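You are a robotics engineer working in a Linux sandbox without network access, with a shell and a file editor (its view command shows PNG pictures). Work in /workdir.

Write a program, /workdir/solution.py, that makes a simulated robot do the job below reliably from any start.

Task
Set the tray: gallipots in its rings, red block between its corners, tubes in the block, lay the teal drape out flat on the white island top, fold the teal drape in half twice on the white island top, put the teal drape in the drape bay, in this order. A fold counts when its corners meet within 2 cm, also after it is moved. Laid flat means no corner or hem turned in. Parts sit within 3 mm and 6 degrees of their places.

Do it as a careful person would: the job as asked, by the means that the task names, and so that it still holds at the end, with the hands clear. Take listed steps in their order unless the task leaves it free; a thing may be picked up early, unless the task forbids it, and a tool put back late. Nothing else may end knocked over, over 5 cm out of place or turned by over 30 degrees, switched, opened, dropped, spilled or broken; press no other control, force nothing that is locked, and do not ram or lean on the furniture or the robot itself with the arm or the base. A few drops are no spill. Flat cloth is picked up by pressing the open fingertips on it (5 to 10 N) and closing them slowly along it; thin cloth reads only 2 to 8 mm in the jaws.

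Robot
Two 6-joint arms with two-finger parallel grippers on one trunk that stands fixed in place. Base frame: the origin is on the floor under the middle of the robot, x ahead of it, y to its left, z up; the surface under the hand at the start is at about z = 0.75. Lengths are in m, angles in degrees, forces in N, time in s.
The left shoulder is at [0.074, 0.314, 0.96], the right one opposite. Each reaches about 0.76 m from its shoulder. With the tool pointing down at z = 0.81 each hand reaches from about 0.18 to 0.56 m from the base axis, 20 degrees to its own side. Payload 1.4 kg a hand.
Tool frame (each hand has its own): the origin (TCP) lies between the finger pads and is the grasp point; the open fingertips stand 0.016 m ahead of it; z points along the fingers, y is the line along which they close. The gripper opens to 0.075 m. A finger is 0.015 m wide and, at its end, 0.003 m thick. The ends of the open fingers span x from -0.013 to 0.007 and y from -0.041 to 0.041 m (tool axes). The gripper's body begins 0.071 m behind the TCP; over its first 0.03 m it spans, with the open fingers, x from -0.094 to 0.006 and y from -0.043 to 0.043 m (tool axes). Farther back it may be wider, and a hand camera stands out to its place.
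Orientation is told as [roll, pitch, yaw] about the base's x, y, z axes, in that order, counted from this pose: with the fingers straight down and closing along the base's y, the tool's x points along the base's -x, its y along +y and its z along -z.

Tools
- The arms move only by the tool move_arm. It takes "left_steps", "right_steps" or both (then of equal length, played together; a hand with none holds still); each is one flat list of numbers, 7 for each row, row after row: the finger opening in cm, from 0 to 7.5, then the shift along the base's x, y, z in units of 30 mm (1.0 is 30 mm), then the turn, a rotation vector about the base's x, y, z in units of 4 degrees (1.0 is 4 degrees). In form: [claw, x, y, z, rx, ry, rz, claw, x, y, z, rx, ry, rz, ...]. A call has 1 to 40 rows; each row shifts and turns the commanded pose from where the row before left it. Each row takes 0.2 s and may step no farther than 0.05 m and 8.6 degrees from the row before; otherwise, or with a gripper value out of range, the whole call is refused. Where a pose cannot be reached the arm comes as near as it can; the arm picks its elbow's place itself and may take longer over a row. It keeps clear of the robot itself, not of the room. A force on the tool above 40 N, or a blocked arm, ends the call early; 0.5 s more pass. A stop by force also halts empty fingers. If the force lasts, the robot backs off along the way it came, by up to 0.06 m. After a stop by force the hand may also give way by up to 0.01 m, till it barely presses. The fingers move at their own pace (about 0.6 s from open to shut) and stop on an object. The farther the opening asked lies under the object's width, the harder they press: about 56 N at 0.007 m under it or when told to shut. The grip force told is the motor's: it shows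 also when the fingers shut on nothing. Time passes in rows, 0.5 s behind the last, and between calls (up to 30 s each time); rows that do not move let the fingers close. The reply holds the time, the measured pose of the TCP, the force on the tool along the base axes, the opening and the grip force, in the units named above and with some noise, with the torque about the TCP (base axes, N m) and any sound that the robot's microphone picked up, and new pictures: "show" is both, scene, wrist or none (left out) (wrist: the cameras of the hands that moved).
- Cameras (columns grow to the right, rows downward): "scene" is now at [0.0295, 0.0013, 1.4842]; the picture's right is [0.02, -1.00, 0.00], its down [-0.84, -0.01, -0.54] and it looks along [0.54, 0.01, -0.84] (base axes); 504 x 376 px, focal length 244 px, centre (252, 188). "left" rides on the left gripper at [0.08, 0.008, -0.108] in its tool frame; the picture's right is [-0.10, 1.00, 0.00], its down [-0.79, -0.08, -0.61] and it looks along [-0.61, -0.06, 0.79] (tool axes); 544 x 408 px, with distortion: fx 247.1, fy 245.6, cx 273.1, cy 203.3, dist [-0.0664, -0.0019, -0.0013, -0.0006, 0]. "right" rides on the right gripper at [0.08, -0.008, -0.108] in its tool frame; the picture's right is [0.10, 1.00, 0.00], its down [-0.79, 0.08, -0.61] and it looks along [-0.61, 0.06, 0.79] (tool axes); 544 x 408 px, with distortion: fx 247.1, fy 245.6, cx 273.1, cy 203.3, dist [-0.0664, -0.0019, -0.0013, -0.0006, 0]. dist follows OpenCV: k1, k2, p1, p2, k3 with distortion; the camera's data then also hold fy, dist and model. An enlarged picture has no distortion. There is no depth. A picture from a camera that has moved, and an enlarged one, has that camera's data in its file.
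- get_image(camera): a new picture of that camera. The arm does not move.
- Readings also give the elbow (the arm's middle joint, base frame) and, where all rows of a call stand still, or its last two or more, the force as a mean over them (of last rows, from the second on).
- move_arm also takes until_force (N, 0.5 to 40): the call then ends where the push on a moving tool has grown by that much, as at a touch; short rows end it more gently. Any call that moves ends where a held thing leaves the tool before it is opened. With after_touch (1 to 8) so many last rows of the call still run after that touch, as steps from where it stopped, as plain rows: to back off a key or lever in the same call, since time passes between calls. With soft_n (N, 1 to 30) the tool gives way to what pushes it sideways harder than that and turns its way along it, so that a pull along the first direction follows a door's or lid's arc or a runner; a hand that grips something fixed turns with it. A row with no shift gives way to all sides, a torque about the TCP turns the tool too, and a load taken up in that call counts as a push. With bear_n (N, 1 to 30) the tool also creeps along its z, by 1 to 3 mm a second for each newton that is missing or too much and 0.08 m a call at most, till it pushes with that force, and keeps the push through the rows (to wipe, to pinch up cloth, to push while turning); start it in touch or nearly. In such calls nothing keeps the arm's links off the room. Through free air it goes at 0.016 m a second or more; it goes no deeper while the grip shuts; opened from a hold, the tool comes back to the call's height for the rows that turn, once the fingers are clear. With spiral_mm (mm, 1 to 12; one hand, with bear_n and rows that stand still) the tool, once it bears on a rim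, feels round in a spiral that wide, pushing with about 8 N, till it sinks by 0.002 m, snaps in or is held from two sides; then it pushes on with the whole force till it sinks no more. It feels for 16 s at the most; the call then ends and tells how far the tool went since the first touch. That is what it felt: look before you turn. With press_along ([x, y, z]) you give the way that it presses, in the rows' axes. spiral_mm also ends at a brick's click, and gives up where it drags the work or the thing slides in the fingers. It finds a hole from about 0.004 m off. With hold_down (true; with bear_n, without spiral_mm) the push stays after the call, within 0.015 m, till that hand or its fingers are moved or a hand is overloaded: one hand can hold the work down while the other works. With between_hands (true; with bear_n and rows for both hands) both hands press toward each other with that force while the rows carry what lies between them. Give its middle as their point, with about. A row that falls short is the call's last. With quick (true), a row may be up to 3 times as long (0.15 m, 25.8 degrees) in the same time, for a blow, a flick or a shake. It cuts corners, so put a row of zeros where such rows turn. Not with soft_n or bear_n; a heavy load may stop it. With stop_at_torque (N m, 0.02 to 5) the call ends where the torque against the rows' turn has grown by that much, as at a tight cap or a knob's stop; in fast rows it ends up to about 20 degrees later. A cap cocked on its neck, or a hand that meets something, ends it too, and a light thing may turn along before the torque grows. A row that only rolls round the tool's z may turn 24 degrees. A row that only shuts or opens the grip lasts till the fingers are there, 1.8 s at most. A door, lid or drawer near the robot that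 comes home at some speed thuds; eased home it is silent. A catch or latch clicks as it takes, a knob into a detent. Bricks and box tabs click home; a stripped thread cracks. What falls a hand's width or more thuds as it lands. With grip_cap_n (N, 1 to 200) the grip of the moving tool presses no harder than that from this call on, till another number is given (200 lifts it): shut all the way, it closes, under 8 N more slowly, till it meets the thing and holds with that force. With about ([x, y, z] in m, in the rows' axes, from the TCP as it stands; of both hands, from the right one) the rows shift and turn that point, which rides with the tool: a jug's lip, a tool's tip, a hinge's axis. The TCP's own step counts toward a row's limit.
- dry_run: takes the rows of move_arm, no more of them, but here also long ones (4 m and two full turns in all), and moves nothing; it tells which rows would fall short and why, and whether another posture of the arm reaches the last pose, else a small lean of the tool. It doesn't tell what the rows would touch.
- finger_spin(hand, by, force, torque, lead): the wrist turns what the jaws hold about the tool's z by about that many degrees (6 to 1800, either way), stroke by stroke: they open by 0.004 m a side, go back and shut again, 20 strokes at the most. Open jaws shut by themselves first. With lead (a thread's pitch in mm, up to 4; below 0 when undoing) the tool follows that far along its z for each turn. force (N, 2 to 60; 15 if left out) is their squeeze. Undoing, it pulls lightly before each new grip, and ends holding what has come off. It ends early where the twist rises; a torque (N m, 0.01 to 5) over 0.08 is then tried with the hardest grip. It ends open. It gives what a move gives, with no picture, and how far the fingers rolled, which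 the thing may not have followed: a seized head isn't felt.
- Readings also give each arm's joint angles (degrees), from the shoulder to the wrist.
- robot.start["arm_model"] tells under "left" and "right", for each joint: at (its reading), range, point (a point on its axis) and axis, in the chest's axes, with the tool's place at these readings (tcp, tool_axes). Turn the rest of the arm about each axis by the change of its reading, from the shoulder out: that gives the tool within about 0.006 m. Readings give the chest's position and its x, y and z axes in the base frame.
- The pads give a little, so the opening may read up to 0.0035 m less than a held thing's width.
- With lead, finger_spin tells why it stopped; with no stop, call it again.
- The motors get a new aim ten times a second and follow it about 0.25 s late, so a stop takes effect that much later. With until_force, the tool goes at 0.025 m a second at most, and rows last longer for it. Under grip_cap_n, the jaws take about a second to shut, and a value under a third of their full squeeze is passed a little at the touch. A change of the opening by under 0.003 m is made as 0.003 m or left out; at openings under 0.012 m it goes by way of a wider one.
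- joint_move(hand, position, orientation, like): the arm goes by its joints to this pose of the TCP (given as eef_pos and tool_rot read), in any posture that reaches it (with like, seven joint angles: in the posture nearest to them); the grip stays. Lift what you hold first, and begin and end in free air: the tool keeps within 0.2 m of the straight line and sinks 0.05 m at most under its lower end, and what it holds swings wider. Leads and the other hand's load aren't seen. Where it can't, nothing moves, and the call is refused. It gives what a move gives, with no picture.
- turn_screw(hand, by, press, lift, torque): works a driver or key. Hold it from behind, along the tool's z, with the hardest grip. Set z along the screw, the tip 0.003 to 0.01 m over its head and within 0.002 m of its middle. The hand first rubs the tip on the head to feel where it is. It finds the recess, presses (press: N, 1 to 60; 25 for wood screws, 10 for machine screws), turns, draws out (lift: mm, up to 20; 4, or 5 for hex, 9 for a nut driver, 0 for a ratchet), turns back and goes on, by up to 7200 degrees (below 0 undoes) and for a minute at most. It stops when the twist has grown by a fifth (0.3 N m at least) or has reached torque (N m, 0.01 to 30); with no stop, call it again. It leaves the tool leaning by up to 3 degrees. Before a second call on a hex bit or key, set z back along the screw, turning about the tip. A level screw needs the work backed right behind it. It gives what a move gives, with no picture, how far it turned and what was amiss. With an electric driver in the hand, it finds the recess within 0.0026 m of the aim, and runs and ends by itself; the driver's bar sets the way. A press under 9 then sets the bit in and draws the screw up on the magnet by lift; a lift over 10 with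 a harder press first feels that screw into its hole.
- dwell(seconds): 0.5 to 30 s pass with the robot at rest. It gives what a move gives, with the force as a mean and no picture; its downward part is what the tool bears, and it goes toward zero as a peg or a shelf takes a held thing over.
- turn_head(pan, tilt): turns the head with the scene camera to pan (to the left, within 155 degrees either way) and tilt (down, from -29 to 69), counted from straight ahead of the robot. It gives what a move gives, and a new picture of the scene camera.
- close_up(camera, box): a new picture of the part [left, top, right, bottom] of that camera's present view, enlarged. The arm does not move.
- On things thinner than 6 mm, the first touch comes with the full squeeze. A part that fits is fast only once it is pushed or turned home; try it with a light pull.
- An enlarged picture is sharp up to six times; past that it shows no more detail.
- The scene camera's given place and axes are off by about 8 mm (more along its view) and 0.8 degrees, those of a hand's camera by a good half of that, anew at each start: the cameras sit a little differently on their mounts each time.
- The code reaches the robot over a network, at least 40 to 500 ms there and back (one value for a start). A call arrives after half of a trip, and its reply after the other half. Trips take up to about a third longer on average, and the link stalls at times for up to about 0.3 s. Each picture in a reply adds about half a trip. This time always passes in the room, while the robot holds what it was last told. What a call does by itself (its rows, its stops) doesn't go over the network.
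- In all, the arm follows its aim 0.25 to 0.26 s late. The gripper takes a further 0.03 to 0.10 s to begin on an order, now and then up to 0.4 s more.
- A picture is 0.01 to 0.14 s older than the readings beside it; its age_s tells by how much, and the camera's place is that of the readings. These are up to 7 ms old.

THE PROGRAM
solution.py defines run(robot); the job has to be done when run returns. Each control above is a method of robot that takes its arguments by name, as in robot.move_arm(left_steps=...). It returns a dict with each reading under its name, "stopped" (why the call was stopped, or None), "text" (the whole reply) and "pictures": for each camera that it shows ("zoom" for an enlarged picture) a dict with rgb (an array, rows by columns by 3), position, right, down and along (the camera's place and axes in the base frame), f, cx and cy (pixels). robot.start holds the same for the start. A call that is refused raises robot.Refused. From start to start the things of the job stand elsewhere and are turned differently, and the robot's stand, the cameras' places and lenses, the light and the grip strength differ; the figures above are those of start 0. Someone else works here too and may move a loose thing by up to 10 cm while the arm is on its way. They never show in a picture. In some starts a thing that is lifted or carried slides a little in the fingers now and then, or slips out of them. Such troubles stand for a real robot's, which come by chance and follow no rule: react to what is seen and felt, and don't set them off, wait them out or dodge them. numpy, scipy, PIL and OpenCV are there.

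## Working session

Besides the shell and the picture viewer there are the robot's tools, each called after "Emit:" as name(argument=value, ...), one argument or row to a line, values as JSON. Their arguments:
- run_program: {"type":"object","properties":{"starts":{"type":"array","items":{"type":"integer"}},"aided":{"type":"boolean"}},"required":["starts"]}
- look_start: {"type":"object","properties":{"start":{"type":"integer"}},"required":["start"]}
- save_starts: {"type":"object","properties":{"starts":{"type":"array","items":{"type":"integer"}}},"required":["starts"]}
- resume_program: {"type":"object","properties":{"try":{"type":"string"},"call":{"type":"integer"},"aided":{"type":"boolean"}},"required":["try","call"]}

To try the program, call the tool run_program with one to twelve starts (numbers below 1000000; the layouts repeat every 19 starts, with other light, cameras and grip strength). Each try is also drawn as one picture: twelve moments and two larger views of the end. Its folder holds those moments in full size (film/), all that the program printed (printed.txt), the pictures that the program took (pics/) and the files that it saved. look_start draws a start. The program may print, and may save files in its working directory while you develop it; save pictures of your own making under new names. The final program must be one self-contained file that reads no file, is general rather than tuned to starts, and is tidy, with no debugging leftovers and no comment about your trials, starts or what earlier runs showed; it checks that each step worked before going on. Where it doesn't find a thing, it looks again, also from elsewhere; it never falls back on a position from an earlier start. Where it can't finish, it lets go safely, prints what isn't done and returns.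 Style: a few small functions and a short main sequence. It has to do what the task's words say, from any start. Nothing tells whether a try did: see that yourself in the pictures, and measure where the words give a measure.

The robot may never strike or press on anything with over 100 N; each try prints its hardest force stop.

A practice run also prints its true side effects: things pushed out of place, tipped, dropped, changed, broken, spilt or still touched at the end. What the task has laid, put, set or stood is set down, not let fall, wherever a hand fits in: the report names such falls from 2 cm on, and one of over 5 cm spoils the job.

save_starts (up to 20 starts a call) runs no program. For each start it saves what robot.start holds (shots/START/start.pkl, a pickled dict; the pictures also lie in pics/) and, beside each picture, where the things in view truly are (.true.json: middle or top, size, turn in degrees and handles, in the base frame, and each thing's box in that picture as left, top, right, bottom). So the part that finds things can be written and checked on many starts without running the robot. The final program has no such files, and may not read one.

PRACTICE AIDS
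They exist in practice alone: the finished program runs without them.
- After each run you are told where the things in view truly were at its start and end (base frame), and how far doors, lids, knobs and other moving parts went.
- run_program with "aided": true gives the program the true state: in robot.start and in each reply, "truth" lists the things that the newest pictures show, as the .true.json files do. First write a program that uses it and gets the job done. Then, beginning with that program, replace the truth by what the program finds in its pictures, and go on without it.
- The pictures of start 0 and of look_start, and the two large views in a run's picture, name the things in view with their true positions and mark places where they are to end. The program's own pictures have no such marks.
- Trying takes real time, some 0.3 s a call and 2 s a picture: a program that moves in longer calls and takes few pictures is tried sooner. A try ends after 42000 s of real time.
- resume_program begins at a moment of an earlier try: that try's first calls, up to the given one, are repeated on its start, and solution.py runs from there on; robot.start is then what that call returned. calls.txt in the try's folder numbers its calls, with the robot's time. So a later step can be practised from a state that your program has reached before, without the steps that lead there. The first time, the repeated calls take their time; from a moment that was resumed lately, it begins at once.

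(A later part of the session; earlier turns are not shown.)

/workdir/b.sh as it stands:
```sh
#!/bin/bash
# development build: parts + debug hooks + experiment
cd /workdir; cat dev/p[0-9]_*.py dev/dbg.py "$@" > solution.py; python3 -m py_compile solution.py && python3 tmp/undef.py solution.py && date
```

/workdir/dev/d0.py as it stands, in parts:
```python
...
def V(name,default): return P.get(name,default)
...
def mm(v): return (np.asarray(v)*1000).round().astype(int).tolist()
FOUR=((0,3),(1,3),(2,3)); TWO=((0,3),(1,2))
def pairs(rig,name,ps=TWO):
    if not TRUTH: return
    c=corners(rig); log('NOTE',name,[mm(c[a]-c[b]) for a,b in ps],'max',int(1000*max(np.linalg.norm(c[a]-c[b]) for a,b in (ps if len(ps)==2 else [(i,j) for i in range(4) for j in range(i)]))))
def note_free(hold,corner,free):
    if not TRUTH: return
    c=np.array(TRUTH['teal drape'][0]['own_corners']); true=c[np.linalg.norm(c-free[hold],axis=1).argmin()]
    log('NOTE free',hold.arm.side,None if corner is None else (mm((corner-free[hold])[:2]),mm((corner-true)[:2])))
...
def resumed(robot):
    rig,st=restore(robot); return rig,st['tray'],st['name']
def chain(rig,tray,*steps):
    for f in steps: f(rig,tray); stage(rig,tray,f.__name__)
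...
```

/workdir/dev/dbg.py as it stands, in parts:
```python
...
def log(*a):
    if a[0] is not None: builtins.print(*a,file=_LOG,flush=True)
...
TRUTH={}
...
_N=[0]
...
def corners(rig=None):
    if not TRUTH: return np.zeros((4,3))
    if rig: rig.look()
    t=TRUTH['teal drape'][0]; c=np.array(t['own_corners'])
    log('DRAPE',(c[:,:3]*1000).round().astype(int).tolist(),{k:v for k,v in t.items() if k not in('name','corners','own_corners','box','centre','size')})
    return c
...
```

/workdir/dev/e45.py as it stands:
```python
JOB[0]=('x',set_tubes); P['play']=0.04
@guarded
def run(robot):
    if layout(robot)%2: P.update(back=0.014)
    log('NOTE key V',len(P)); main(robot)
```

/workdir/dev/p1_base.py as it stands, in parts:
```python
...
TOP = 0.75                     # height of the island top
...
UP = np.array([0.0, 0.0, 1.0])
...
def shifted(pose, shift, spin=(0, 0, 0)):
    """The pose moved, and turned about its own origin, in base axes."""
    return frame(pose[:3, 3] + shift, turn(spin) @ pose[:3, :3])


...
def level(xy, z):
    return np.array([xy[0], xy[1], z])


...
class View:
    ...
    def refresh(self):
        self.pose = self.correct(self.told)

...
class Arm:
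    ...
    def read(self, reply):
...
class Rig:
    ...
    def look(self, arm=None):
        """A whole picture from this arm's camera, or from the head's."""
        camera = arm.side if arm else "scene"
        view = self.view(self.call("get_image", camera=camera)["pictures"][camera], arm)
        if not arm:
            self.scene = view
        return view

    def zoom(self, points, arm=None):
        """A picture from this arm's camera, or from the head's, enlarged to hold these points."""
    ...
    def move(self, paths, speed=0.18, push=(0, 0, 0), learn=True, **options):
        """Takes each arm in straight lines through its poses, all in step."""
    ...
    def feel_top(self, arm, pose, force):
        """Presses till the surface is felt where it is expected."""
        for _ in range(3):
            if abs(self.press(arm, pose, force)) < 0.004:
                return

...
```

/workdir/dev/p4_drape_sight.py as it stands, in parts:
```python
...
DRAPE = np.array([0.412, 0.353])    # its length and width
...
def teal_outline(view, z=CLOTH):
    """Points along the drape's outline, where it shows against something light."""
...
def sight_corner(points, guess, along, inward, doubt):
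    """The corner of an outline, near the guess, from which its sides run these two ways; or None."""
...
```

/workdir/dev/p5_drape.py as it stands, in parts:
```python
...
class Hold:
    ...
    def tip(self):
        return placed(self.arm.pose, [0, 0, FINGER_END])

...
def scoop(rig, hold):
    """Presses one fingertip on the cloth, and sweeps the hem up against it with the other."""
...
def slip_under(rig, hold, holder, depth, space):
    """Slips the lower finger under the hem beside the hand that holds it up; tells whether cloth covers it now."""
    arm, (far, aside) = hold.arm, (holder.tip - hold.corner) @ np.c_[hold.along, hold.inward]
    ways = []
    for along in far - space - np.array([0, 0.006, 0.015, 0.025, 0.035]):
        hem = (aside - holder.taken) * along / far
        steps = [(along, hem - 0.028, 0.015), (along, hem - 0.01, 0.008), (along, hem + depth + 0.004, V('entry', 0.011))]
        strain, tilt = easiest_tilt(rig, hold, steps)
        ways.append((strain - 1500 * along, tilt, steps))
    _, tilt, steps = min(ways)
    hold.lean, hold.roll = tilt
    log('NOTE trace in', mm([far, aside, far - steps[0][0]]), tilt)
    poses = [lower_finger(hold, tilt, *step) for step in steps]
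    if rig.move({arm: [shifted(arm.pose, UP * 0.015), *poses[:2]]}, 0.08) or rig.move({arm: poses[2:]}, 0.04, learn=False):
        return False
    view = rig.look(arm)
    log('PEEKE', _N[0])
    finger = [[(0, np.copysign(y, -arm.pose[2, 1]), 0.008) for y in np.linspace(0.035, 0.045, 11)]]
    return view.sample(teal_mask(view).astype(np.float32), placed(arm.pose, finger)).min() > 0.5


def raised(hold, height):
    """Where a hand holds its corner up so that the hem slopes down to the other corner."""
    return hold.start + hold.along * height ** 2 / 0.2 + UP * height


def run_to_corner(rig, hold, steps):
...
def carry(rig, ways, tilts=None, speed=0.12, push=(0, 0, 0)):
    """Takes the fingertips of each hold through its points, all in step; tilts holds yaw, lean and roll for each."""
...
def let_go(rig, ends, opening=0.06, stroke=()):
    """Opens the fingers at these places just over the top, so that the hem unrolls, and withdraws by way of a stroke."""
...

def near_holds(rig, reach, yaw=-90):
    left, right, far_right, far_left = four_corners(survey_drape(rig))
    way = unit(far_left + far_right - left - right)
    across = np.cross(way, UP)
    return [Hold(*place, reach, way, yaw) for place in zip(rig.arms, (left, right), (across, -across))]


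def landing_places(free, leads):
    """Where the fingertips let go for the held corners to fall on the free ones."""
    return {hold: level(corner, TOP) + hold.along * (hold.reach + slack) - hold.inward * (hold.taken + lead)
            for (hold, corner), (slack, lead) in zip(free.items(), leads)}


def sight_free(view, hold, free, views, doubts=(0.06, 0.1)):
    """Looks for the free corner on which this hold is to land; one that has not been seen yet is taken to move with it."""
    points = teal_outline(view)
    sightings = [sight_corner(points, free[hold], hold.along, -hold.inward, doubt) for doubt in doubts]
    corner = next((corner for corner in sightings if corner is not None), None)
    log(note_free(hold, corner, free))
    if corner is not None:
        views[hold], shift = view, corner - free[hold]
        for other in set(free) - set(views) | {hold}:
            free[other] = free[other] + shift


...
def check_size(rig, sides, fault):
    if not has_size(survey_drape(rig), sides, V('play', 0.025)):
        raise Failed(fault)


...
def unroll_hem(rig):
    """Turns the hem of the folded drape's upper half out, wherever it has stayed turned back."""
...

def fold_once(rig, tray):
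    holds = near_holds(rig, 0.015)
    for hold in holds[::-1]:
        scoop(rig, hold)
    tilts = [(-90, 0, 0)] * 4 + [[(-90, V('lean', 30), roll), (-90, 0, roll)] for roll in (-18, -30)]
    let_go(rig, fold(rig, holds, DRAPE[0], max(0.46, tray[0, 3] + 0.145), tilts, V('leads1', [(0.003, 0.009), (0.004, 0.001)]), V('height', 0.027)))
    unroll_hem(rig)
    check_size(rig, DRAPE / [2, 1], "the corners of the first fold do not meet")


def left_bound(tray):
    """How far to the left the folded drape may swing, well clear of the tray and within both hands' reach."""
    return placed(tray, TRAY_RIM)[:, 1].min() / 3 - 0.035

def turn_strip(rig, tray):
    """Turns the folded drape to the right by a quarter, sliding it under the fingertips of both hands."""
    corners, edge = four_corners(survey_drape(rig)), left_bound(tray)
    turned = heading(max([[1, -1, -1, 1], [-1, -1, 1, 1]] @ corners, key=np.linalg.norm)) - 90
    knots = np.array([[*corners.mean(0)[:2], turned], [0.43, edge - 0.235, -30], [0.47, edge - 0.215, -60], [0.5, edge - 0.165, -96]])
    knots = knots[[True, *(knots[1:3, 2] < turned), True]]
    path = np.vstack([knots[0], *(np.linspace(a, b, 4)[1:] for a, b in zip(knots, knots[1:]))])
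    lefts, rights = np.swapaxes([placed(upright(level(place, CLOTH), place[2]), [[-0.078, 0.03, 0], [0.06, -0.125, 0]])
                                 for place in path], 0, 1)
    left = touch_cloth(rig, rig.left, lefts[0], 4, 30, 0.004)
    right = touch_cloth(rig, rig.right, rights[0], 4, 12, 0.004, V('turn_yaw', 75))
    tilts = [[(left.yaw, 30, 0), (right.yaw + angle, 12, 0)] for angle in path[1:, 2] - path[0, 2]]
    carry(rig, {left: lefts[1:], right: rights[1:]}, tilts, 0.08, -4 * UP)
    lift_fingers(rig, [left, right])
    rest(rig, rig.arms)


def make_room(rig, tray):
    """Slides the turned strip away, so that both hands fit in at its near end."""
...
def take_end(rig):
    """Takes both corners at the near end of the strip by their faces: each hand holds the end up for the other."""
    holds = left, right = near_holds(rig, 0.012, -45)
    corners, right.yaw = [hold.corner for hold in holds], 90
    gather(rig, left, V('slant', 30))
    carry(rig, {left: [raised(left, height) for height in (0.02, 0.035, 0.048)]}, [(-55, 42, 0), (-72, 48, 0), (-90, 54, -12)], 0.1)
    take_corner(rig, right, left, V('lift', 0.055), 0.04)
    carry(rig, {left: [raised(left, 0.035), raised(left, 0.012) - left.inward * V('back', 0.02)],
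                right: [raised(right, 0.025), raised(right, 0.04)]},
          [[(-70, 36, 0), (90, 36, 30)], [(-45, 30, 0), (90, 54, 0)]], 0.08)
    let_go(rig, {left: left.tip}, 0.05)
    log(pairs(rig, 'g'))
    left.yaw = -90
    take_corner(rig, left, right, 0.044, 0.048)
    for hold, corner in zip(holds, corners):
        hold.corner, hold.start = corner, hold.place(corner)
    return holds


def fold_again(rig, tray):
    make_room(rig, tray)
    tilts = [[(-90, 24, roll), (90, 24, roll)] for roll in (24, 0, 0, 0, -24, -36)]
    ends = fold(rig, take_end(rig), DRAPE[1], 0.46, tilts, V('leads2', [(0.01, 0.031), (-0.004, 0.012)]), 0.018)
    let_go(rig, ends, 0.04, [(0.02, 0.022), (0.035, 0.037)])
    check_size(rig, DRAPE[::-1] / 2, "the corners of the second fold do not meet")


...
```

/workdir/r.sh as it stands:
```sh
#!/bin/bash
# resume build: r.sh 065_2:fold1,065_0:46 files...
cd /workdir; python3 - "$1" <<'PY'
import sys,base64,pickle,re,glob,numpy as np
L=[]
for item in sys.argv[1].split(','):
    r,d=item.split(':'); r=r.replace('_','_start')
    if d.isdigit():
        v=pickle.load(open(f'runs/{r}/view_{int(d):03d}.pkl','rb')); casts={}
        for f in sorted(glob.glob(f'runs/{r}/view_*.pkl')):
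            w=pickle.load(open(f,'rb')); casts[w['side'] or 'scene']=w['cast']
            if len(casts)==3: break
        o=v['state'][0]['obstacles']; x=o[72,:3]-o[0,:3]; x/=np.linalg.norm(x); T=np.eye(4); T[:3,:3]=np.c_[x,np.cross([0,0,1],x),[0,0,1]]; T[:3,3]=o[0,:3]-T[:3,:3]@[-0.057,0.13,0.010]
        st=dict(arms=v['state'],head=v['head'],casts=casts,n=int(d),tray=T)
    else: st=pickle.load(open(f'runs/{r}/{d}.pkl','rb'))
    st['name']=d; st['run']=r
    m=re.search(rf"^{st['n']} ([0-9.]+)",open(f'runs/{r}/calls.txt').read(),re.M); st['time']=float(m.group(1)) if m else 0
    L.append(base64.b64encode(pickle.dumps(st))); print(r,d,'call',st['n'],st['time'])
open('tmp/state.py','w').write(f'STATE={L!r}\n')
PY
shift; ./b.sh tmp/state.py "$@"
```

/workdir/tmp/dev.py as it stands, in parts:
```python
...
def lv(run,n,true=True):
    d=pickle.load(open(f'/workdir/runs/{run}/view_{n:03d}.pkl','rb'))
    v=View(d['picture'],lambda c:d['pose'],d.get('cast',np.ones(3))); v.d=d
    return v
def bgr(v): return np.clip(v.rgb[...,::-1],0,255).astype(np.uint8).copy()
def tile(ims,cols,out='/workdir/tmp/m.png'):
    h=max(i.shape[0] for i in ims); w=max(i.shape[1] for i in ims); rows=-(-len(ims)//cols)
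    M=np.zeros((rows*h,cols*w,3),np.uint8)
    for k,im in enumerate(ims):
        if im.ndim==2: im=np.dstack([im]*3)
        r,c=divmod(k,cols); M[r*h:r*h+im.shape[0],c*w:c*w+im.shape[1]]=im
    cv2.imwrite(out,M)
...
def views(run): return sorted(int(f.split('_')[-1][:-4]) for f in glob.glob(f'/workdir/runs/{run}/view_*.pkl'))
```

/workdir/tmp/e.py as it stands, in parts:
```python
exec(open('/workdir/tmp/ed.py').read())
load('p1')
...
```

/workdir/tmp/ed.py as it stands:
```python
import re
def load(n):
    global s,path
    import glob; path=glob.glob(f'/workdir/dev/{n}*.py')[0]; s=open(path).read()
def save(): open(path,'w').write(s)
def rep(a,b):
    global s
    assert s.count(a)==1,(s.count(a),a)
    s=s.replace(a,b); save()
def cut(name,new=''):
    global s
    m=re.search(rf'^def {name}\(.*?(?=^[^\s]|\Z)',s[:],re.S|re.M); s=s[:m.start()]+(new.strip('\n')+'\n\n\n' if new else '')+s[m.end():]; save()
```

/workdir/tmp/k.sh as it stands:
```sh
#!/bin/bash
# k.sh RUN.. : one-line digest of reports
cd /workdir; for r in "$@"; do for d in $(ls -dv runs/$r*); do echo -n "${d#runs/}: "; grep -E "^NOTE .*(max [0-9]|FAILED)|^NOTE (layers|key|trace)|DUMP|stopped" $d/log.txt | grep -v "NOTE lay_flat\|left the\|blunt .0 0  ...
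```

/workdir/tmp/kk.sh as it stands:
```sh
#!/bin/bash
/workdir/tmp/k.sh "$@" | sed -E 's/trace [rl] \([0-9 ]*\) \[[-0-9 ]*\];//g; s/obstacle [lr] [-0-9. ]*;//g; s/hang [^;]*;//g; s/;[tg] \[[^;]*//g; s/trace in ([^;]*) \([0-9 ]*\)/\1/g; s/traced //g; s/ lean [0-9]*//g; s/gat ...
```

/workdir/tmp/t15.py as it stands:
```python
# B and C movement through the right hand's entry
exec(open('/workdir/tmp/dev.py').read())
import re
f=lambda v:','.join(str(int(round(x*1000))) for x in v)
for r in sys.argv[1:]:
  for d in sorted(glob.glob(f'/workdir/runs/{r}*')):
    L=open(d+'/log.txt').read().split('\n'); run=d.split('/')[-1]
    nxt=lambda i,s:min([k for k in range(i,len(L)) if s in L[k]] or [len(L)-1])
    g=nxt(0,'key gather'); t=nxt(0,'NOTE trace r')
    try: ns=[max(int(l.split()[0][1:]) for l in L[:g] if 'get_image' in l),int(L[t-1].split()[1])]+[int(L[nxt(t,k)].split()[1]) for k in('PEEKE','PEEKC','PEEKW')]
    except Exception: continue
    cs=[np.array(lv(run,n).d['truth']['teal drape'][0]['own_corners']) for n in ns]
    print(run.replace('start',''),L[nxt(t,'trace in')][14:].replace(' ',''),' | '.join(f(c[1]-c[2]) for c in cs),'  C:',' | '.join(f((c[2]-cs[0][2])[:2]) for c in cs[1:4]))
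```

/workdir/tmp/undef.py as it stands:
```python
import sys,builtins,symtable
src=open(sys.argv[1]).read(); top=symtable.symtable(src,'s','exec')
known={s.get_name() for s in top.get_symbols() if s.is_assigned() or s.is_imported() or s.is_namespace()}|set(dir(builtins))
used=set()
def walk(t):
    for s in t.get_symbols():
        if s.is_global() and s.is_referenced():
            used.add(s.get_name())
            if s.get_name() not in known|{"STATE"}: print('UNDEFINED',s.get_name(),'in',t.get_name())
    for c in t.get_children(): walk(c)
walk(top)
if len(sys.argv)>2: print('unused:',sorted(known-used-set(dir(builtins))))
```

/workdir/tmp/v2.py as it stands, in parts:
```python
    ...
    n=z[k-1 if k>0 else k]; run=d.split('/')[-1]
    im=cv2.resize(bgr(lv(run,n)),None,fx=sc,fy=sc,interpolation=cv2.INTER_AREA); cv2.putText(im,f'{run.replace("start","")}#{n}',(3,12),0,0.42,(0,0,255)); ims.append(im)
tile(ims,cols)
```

```bash
cd /workdir && cp dev/p5_drape.py tmp/p5_106.py && cat > tmp/e1.py <<'EOF'
exec(open('/workdir/tmp/ed.py').read())
load('p5')
cut('raised','''
def raised(hold, height):
    """Where a hand holds its corner up so that the hem runs taut to the other corner."""
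    return hold.start + (hold.inward + hold.along / 3) * height ** 2 / 0.2 + UP * height
''')
rep("(along, hem + depth + 0.004, V('entry', 0.011))]","(along, hem + depth - 0.003, 0.008)]")
rep("V('back', 0.02)","0.012")
rep("[0.06, -0.125, 0]","[V('turn_at', 0.0), -0.135, 0]")
cut('landing_places'); cut('sight_free')
cut('fold','''
class Fold:
    """Two held corners on their way to the free ones; the fingers let go so far aside and short of these as leads tell."""

    def __init__(self, rig, holds, length, leads):
        self.rig, self.holds, self.leads, self.way = rig, holds, leads, holds[0].inward
        self.length, self.taken = length, np.mean([hold.taken for hold in holds])
        self.half = length / 2 - 0.018 - self.taken
        self.free, self.views = {}, {}

    def draw_up(self, far, tilts):
        """Lifts the held corners till the free ones are drawn to this distance from the robot."""
        near = np.mean([hold.corner[0] for hold in self.holds])
        ahead, high = 0.25 - near - self.taken, self.length + 0.325 - self.taken - far
        rise = np.array([[0, 0.06], [ahead, self.half], [ahead, high], [ahead + 0.03, self.half]]) @ [self.way, UP]
        carry(self.rig, {hold: hold.start + hold.along * 0.003 + rise for hold in self.holds}, tilts)
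        self.free = {hold: hold.corner + self.way * (far - near) for hold in self.holds}

    def sight(self, hold, view, doubts=(0.06, 0.1)):
        """Looks for the corner on which this hold is to land; one that has not been seen yet is taken to move with it."""
        corner = far_corner(view, hold, self.free[hold], doubts)
        log(note_free(hold, corner, self.free))
        if corner is not None:
            self.views[hold], shift = view, corner - self.free[hold]
            for other in set(self.holds) - set(self.views) | {hold}:
                self.free[other] = self.free[other] + shift

    def ends(self, height):
        return {hold: level(self.free[hold], TOP + height) + hold.along * (hold.reach + aside) - self.way * (hold.taken + short)
                for hold, (aside, short) in zip(self.holds, self.leads)}

    def close_in(self, stages, tilts=None):
        """Takes the hands through places so far short of their ends and so high."""
        carry(self.rig, {hold: end + np.array(stages) @ [-self.way, UP] for hold, end in self.ends(0).items()}, tilts, 0.09)

    def lay_over(self):
        for stage in (None, (0.5, 0.7), (0.27, 0.5)):
            if stage:
                self.close_in([self.half * np.array(stage)])
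            log(TRUTH and self.length < 0.4 and log('PEEKS', self.rig.zoom(self.free[self.holds[1]] + [[0.1, 0.1, 0], [-0.1, -0.1, 0]]).n) or None)
            for hold in self.holds[::-1]:
                self.sight(hold, self.rig.look(hold.arm))

    def feel(self):
        """Touches the lower half with each hand, and sights the corners again from the height that this tells."""
        for hold in self.holds:
            pose = hold.arm.pose
            self.rig.feel_top(hold.arm, shifted(pose, UP * (TOP + 0.006 - hold.tip[2])), 4)
            self.rig.move({hold.arm: [pose]}, speed=0.05, learn=False)
            if hold in self.views:
                self.views[hold].refresh()
                self.sight(hold, self.views[hold])
            self.sight(hold, self.rig.look(hold.arm), [0.016])
            log('PEEKF', _N[0])
''')
rep('''def near_holds(''','''def far_corner(view, hold, guess, doubts):
    """The corner that lies across the cloth from this hold, as near to the guess as it shows; or None."""
    points = teal_outline(view)
    sightings = [sight_corner(points, guess, hold.along, -hold.inward, doubt) for doubt in doubts]
    return next((corner for corner in sightings if corner is not None), None)


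def near_holds(''')
cut('fold_once','''
def fold_once(rig, tray):
    holds = near_holds(rig, 0.015)
    for hold in holds[::-1]:
        scoop(rig, hold)
    fold = Fold(rig, holds, DRAPE[0], V('leads1', [(0.003, 0.009), (0.004, 0.001)]))
    fold.draw_up(max(0.46, tray[0, 3] + 0.145), [(-90, 0, 0)] * 4)
    fold.lay_over()
    fold.close_in([(0.02, 0.047), (0, 0.027)], [[(-90, 30, roll), (-90, 0, roll)] for roll in (-18, -30)])
    let_go(rig, fold.ends(0.027))
    unroll_hem(rig)
    check_size(rig, DRAPE / [2, 1], "the corners of the first fold do not meet")
''')
cut('fold_again','''
def outer_corner(rig, hold, guess):
    """The outermost of the far corners near this place, as the head sees it; or None."""
    return far_corner(rig.zoom(guess + [[0.1, 0.1, 0], [-0.1, -0.1, 0]]), hold, guess, (0.04, 0.07, 0.1))


def match_sides(rig, left, right, lower):
    """Draws the upper half to the left till its open side no longer stands out over the lower half's corner."""
    for _ in range(4):
        upper = outer_corner(rig, right, lower)
        out = 0 if upper is None else (lower - upper) @ right.along
        log('NOTE key out', mm(out)); log('PEEKM', _N[0]); pairs(None, 'key m', FOUR)
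        if out < 0.003:
            return
        carry(rig, {left: [level(left.tip, TOP + 0.018) + right.along * min(out, 0.02)]}, speed=0.03)


def fold_again(rig, tray):
    make_room(rig, tray)
    holds = left, right = take_end(rig)
    tilts = [[(-90, 24, roll), (90, 24, roll)] for roll in (24, 0, 0, 0, -24, -36)]
    fold = Fold(rig, holds, DRAPE[1], V('leads2', [(0.014, 0.031), (-0.01, 0.012)]))
    fold.draw_up(0.46, tilts[:4])
    lower = outer_corner(rig, right, fold.free[right])
    log('NOTE key lower', None if lower is None else mm((lower - corners()[3])[:2]))
    fold.lay_over()
    fold.close_in([(0.03, 0.033), (0.02, 0.018)], tilts[4:])
    fold.feel()
    fold.close_in([(0, 0.018)])
    stroke = [(0.02, 0.022), (0.035, 0.037)]
    let_go(rig, {right: fold.ends(0.018)[right]}, 0.04, stroke)
    if lower is not None:
        match_sides(rig, left, right, lower)
    let_go(rig, {left: left.tip}, 0.04, stroke)
    check_size(rig, DRAPE[::-1] / 2, "the corners of the second fold do not meet")
''')
EOF
python3 tmp/e1.py; cat > dev/e47.py <<'EOF'
P['play']=0.04
@guarded
def run(robot):
    rig,tray,name=resumed(robot); chain(rig,tray,*[fold_once,turn_strip,fold_again,stow][['lay_flat','fold_once','turned','fold_again'].index(name):3])
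EOF
./r.sh 106_76:turned,106_82:turned,106_92:fold_once dev/d0.py dev/e47.py
```

```text
106_start76 turned call 101 212.0
106_start82 turned call 97 192.2
106_start92 fold_once call 106 213.6
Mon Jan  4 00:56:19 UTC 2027
```

Emit:
resume_program(
  try="106_start76",
  call=101,
  aided=true,
)

```text
start 76: the program ran to its end; ended at 374 s after 105 calls; force stops 0; side effects: none; picture: runs/109_start76/film.png
truly, at the start (base frame, m): steel gallipot middle [0.287, 0.375, 0.765], turned -32.0 degrees; steel gallipot middle [0.36, 0.375, 0.765], turned -90.0 degrees; red tube block middle [0.425, 0.362, 0.764], turned -100.0 degrees; flushing tube middle [0.519, 0.37, 0.794], turned -107.0 degrees; flushing tube middle [0.561, 0.357, 0.794], turned -107.0 degrees; teal drape middle [0.434, -0.245, 0.756], its own corners [[0.354, -0.088, 0.751], [0.28, -0.433, 0.751], [0.496, -0.38, 0.751], [0.569, -0.05, 0.751]], 48% lying open; white island top top [0.475, -0.165, 0.75], turned -90.0 degrees; drape bay top [0.486, 0.18, 0.754], turned -90.0 degrees; transfer tray middle [0.428, 0.18, 0.76], turned -90.0 degrees; island labels drawer middle [0.36, 0.115, 0.617], slid to 0.0 (shut 0.0, open 0.361); white tube stand middle [0.54, 0.363, 0.763], turned -107.0 degrees
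truly, at the end (base frame, m): steel gallipot middle [0.287, 0.375, 0.765], turned -32.0 degrees; steel gallipot middle [0.36, 0.375, 0.765], turned -90.0 degrees; red tube block middle [0.425, 0.362, 0.764], turned -100.0 degrees; flushing tube middle [0.519, 0.37, 0.794], turned -107.0 degrees; flushing tube middle [0.561, 0.357, 0.794], turned -107.0 degrees; teal drape middle [0.388, -0.175, 0.757], its own corners [[0.466, -0.283, 0.756], [0.473, -0.247, 0.752], [0.465, -0.265, 0.768], [0.466, -0.277, 0.751]], 25% lying open; white island top top [0.475, -0.165, 0.75], turned -90.0 degrees; drape bay top [0.486, 0.18, 0.754], turned -90.0 degrees; island denuding drawer middle [0.36, -0.495, 0.617], slid to 0.0 (shut 0.0, open 0.361); yellow carry incubator lid middle [0.329, -0.905, 0.913], turned to -0.0 degrees (shut 0.0, open 95.0); yellow carry incubator middle [0.34, -0.905, 0.838], turned 90.0 degrees; white tube stand middle [0.54, 0.363, 0.763], turned -107.0 degrees
truly, parts that move: island labels drawer slides from 0 (shut) to 361 (open) mm: 0 at the start, 0 to 0 on the way, 0 at the end; island denuding drawer slides from 0 (shut) to 361 (open) mm: 0 at the start, 0 to 0 on the way, 0 at the end; yellow carry incubator lid turns from 0 (shut) to 95 (open) degrees: -0 at the start, -0 to -0 on the way, -0 at the end; island fourth cable flap turns from 0 (shut) to 95 (open) degrees: -0 at the start, -0 to -0 on the way, -0 at the end; island third cable flap turns from 0 (shut) to 95 (open) degrees: -0 at the start, -0 to -0 on the way, -0 at the end; island blocks drawer slides from 0 (shut) to 361 (open) mm: 0 at the start, 0 to 0 on the way, 0 at the end
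```

Emit:
resume_program(
  try="106_start82",
  call=97,
  aided=true,
)

```text
start 82: the program ran to its end; ended at 342 s after 99 calls; force stops 0; side effects: none; picture: runs/110_start82/film.png
truly, at the start (base frame, m): steel gallipot middle [0.335, 0.45, 0.765], turned -66.0 degrees; steel gallipot middle [0.407, 0.444, 0.765], turned -100.0 degrees; red tube block middle [0.478, 0.443, 0.764], turned -91.0 degrees; flushing tube middle [0.542, 0.437, 0.794], turned -93.0 degrees; flushing tube middle [0.586, 0.435, 0.794], turned -93.0 degrees; teal drape middle [0.432, -0.176, 0.756], its own corners [[0.348, -0.021, 0.751], [0.283, -0.368, 0.751], [0.497, -0.309, 0.751], [0.562, 0.022, 0.751]], 48% lying open; white island top top [0.525, -0.115, 0.75], turned -90.0 degrees; drape bay top [0.536, 0.23, 0.754], turned -90.0 degrees; transfer tray middle [0.478, 0.23, 0.76], turned -90.0 degrees; island labels drawer middle [0.41, 0.165, 0.617], slid to 0.0 (shut 0.0, open 0.361); white tube stand middle [0.564, 0.436, 0.763], turned -93.0 degrees
truly, at the end (base frame, m): steel gallipot middle [0.335, 0.45, 0.765], turned -66.0 degrees; steel gallipot middle [0.407, 0.444, 0.765], turned -100.0 degrees; red tube block middle [0.478, 0.443, 0.764], turned -91.0 degrees; flushing tube middle [0.542, 0.437, 0.794], turned -93.0 degrees; flushing tube middle [0.586, 0.435, 0.794], turned -93.0 degrees; teal drape middle [0.384, -0.153, 0.756], its own corners [[0.477, -0.245, 0.752], [0.48, -0.243, 0.753], [0.475, -0.241, 0.761], [0.471, -0.244, 0.751]], 26% lying open; white island top top [0.525, -0.115, 0.75], turned -90.0 degrees; drape bay top [0.536, 0.23, 0.754], turned -90.0 degrees; yellow carry incubator lid middle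 [0.379, -0.855, 0.913], turned to -0.0 degrees (shut 0.0, open 95.0); island denuding drawer middle [0.41, -0.445, 0.617], slid to 0.0 (shut 0.0, open 0.361); yellow carry incubator middle [0.39, -0.855, 0.838], turned 90.0 degrees; white tube stand middle [0.564, 0.436, 0.763], turned -93.0 degrees
truly, parts that move: island labels drawer slides from 0 (shut) to 361 (open) mm: 0 at the start, 0 to 0 on the way, 0 at the end; yellow carry incubator lid turns from 0 (shut) to 95 (open) degrees: -0 at the start, -0 to -0 on the way, -0 at the end; island denuding drawer slides from 0 (shut) to 361 (open) mm: 0 at the start, 0 to 0 on the way, 0 at the end; island fourth cable flap turns from 0 (shut) to 95 (open) degrees: -0 at the start, -0 to -0 on the way, -0 at the end; island third cable flap turns from 0 (shut) to 95 (open) degrees: -0 at the start, -0 to -0 on the way, -0 at the end; island tissue drawer slides from 0 (shut) to 361 (open) mm: 0 at the start, 0 to 0 on the way, 0 at the end; island blocks drawer slides from 0 (shut) to 361 (open) mm: 0 at the start, 0 to 0 on the way, 0 at the end
```

Emit:
resume_program(
  try="106_start92",
  call=106,
  aided=true,
)

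```text
start 92: the program ran to its end; ended at 420 s after 116 calls; force stops 0; side effects: none; picture: runs/111_start92/film.png
truly, at the start (base frame, m): steel gallipot middle [0.262, 0.363, 0.765], turned -61.0 degrees; steel gallipot middle [0.371, 0.385, 0.765], turned -90.0 degrees; red tube block middle [0.444, 0.384, 0.764], turned -98.0 degrees; flushing tube middle [0.533, 0.353, 0.794], turned -83.0 degrees; flushing tube middle [0.577, 0.358, 0.794], turned -83.0 degrees; teal drape middle [0.407, -0.274, 0.756], its own corners [[0.333, -0.114, 0.751], [0.246, -0.456, 0.751], [0.464, -0.411, 0.751], [0.549, -0.084, 0.751]], 48% lying open; white island top top [0.475, -0.165, 0.75], turned -90.0 degrees; drape bay top [0.486, 0.18, 0.754], turned -90.0 degrees; transfer tray middle [0.428, 0.18, 0.76], turned -90.0 degrees; island labels drawer middle [0.36, 0.115, 0.617], slid to 0.0 (shut 0.0, open 0.361); white tube stand middle [0.555, 0.356, 0.763], turned -83.0 degrees
truly, at the end (base frame, m): steel gallipot middle [0.262, 0.363, 0.765], turned -61.0 degrees; steel gallipot middle [0.371, 0.385, 0.765], turned -90.0 degrees; red tube block middle [0.444, 0.384, 0.764], turned -98.0 degrees; flushing tube middle [0.533, 0.353, 0.794], turned -83.0 degrees; flushing tube middle [0.577, 0.358, 0.794], turned -83.0 degrees; teal drape middle [0.387, -0.152, 0.755], its own corners [[0.453, -0.262, 0.752], [0.458, -0.268, 0.753], [0.449, -0.265, 0.756], [0.452, -0.255, 0.751]], 27% lying open; white island top top [0.475, -0.165, 0.75], turned -90.0 degrees; drape bay top [0.486, 0.18, 0.754], turned -90.0 degrees; island denuding drawer middle [0.36, -0.495, 0.617], slid to 0.0 (shut 0.0, open 0.361); yellow carry incubator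 lid middle [0.329, -0.905, 0.913], turned to -0.0 degrees (shut 0.0, open 95.0); yellow carry incubator middle [0.34, -0.905, 0.838], turned 90.0 degrees
truly, parts that move: island labels drawer slides from 0 (shut) to 361 (open) mm: 0 at the start, 0 to 0 on the way, 0 at the end; island denuding drawer slides from 0 (shut) to 361 (open) mm: 0 at the start, 0 to 0 on the way, 0 at the end; yellow carry incubator lid turns from 0 (shut) to 95 (open) degrees: -0 at the start, -0 to -0 on the way, -0 at the end; island tissue drawer slides from 0 (shut) to 361 (open) mm: 0 at the start, 0 to 0 on the way, 0 at the end; island blocks drawer slides from 0 (shut) to 361 (open) mm: 0 at the start, 0 to 0 on the way, 0 at the end; yellow carry incubator latch turns from 0 (shut) to 90 (open) degrees: 0 at the start, 0 to 0 on the way, 0 at the end; island fourth cable flap turns from 0 (shut) to 95 (open) degrees: -0 at the start, -0 to -0 on the way, -0 at the end; island third cable flap turns from 0 (shut) to 95 (open) degrees: -0 at the start, -0 to -0 on the way, -0 at the end
```

```bash
cd /workdir && for r in 109 110 111; do tmp/kk.sh $r | cut -c1-520; done; python3 tmp/t15.py 109 110 111; grep -h "NOTE [tg] " runs/109_*/log.txt; cat > tmp/v6.py <<'EOF'
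# v6.py cols scale regex runs: all pictures named by the markers
exec(open('/workdir/tmp/dev.py').read())
import re
ims=[]; cols,sc=int(sys.argv[1]),float(sys.argv[2])
for a in sys.argv[4:]:
  for d in sorted(glob.glob('/workdir/runs/'+(a.replace('_','_start') if '_' in a else a+'*'))):
    run=d.split('/')[-1]; T=open(d+'/log.txt').read()
    for m in sys.argv[3].split(','):
      m,_,k=m.partition(':'); ns=re.findall(m+r' (\d+)',T)
      for n in (eval(f'ns[{k}:][:1]') if k else ns):
        im=cv2.resize(bgr(lv(run,int(n))),(int(520*sc),int(390*sc)),interpolation=cv2.INTER_AREA); cv2.putText(im,f'{run.replace("start","")}#{n}',(3,12),0,0.42,(0,0,255)); ims.append(im)
tile(ims,cols)
EOF
python3 tmp/v6.py 5 0.57 PEEKS,PEEKM:0,PEEK:-1 109_76 110_82 111_92
```

```text
109_76: G 22 [12. 11.];[181 47 40];r 26;[156 39 54];l 22;lower [14 -7];out 12;m [1 -7 2,-1 1 22,-17 -8 30] max 35;out 6;m [0 -6 2,-64 5 31,-72 4 16] max 74;out 6;m [0 -7 3,-66 6 36,-74 5 20] max 76;out 5;m [1 -6 3,-69 12 33,-74 11 17] max 78;fold_again [0 -6 5,7 30 1,-1 12 17] max 36;@206;
110_82: G 25 [13. 14.];[160 39 40];r 25;[150 44 48];l 25;lower [4 -1];out 19;m [6 0 9,-4 -11 2,-15 -14 25] max 32;out -6;m [6 -1 3,8 6 4,-1 4 25] max 25;fold_again [6 -1 1,9 1 2,4 3 10] max 11;@196;
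111_92: turned [1 -2 16,10 -5 14] max 17;@119;G 2 [7. 9.];[187 46 40];r 26;[136 37 54];l 23;lower [6 -14];out 1;m [1 -4 13,3 -8 23,-5 -3 26] max 26;fold_again [1 -7 1,6 -13 2,-3 -10 5] max 14;@222;
109_76 [181,47,40](42,54) 5,4,19 | 3,7,16 | 4,8,16 | 5,4,8 | -1,4,3   C: -11,11 | -11,14 | -6,7
110_82 [160,39,40](42,54) 10,-10,11 | 6,-9,7 | 6,-9,7 | 5,-6,-1 | 4,-6,-1   C: -11,28 | -11,29 | -6,21
111_92 [187,46,40](42,54) 9,-5,14 | 6,0,14 | 6,-1,14 | 5,-4,4 | 2,-3,0   C: -5,6 | -5,6 | -2,2
NOTE t [[1, -5, 11], [-1, 4, 3]] max 12
NOTE g [[0, -5, 13], [2, 1, 0]] max 13
NOTE t [[0, -5, 13], [1, 1, 1]] max 13
```

View /workdir/tmp/m.png

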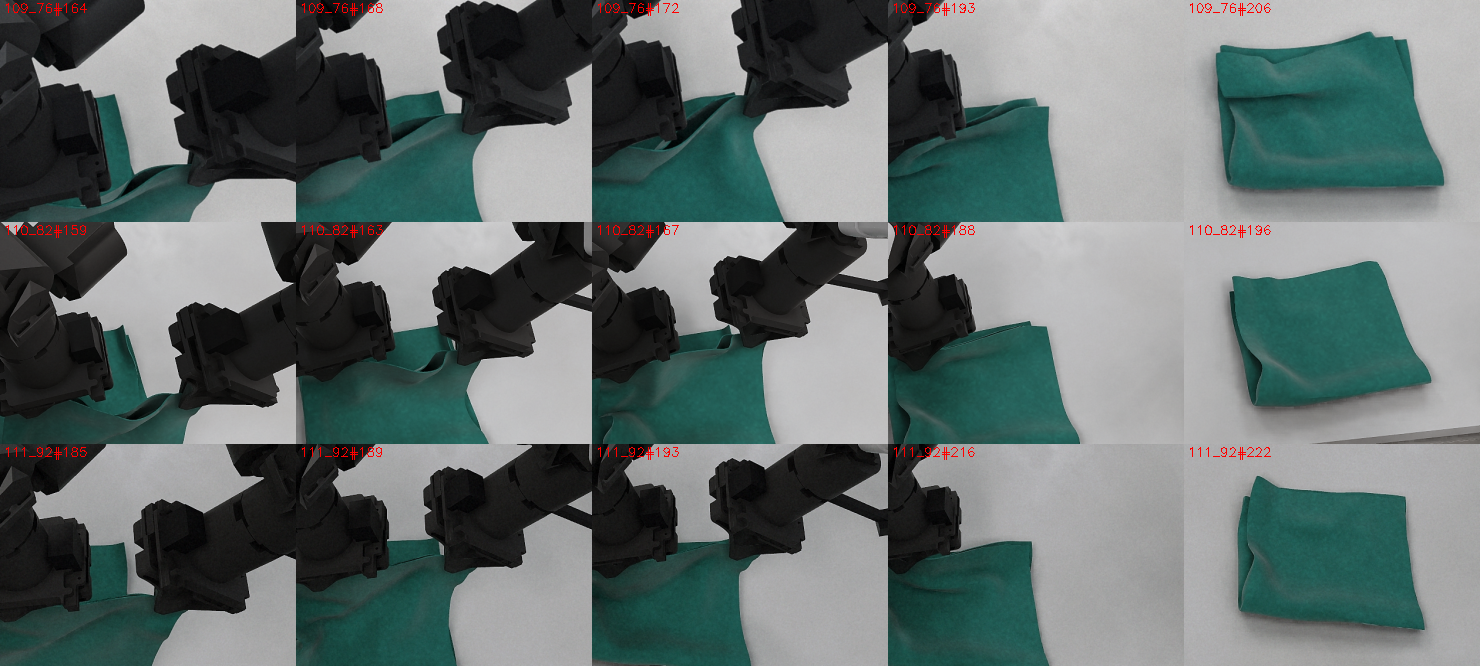

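```bash
cd /workdir && cat > tmp/e1.py <<'EOF'
exec(open('/workdir/tmp/ed.py').read())
load('p5')
cut('outer_corner'); cut('match_sides')
rep("""            log(TRUTH and self.length < 0.4 and log('PEEKS', self.rig.zoom(self.free[self.holds[1]] + [[0.1, 0.1, 0], [-0.1, -0.1, 0]]).n) or None)
""","")
cut('fold_again','''
def fold_again(rig, tray):
    make_room(rig, tray)
    tilts = [[(-90, 24, roll), (90, 24, roll)] for roll in (24, 0, 0, 0, -24, -36)]
    fold = Fold(rig, take_end(rig), DRAPE[1], V('leads2', [(0.01, 0.031), (-0.006, 0.012)]))
    fold.draw_up(0.46, tilts[:4])
    log(None); box = fold.free[fold.holds[1]] + [[0.07, 0.12, 0], [-0.17, -0.1, 0]]; log('PEEKS', rig.zoom(box).n)
    fold.lay_over()
    fold.close_in([(0.03, 0.033), (0.02, 0.018)], tilts[4:])
    fold.feel()
    fold.close_in([(0, 0.018)])
    log('PEEKM', rig.zoom(box).n); log('PEEKR', rig.look(rig.right).n)
    let_go(rig, fold.ends(0.018), 0.04, [(0.02, 0.022), (0.035, 0.037)])
    log('PEEKZ', rig.zoom(box).n)
    check_size(rig, DRAPE[::-1] / 2, "the corners of the second fold do not meet")
''')
EOF
python3 tmp/e1.py; sed -i 's/back=0.014/turn_at=0.025/' dev/e45.py; ./b.sh dev/d0.py dev/e45.py
```

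```text
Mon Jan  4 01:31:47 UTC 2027
```

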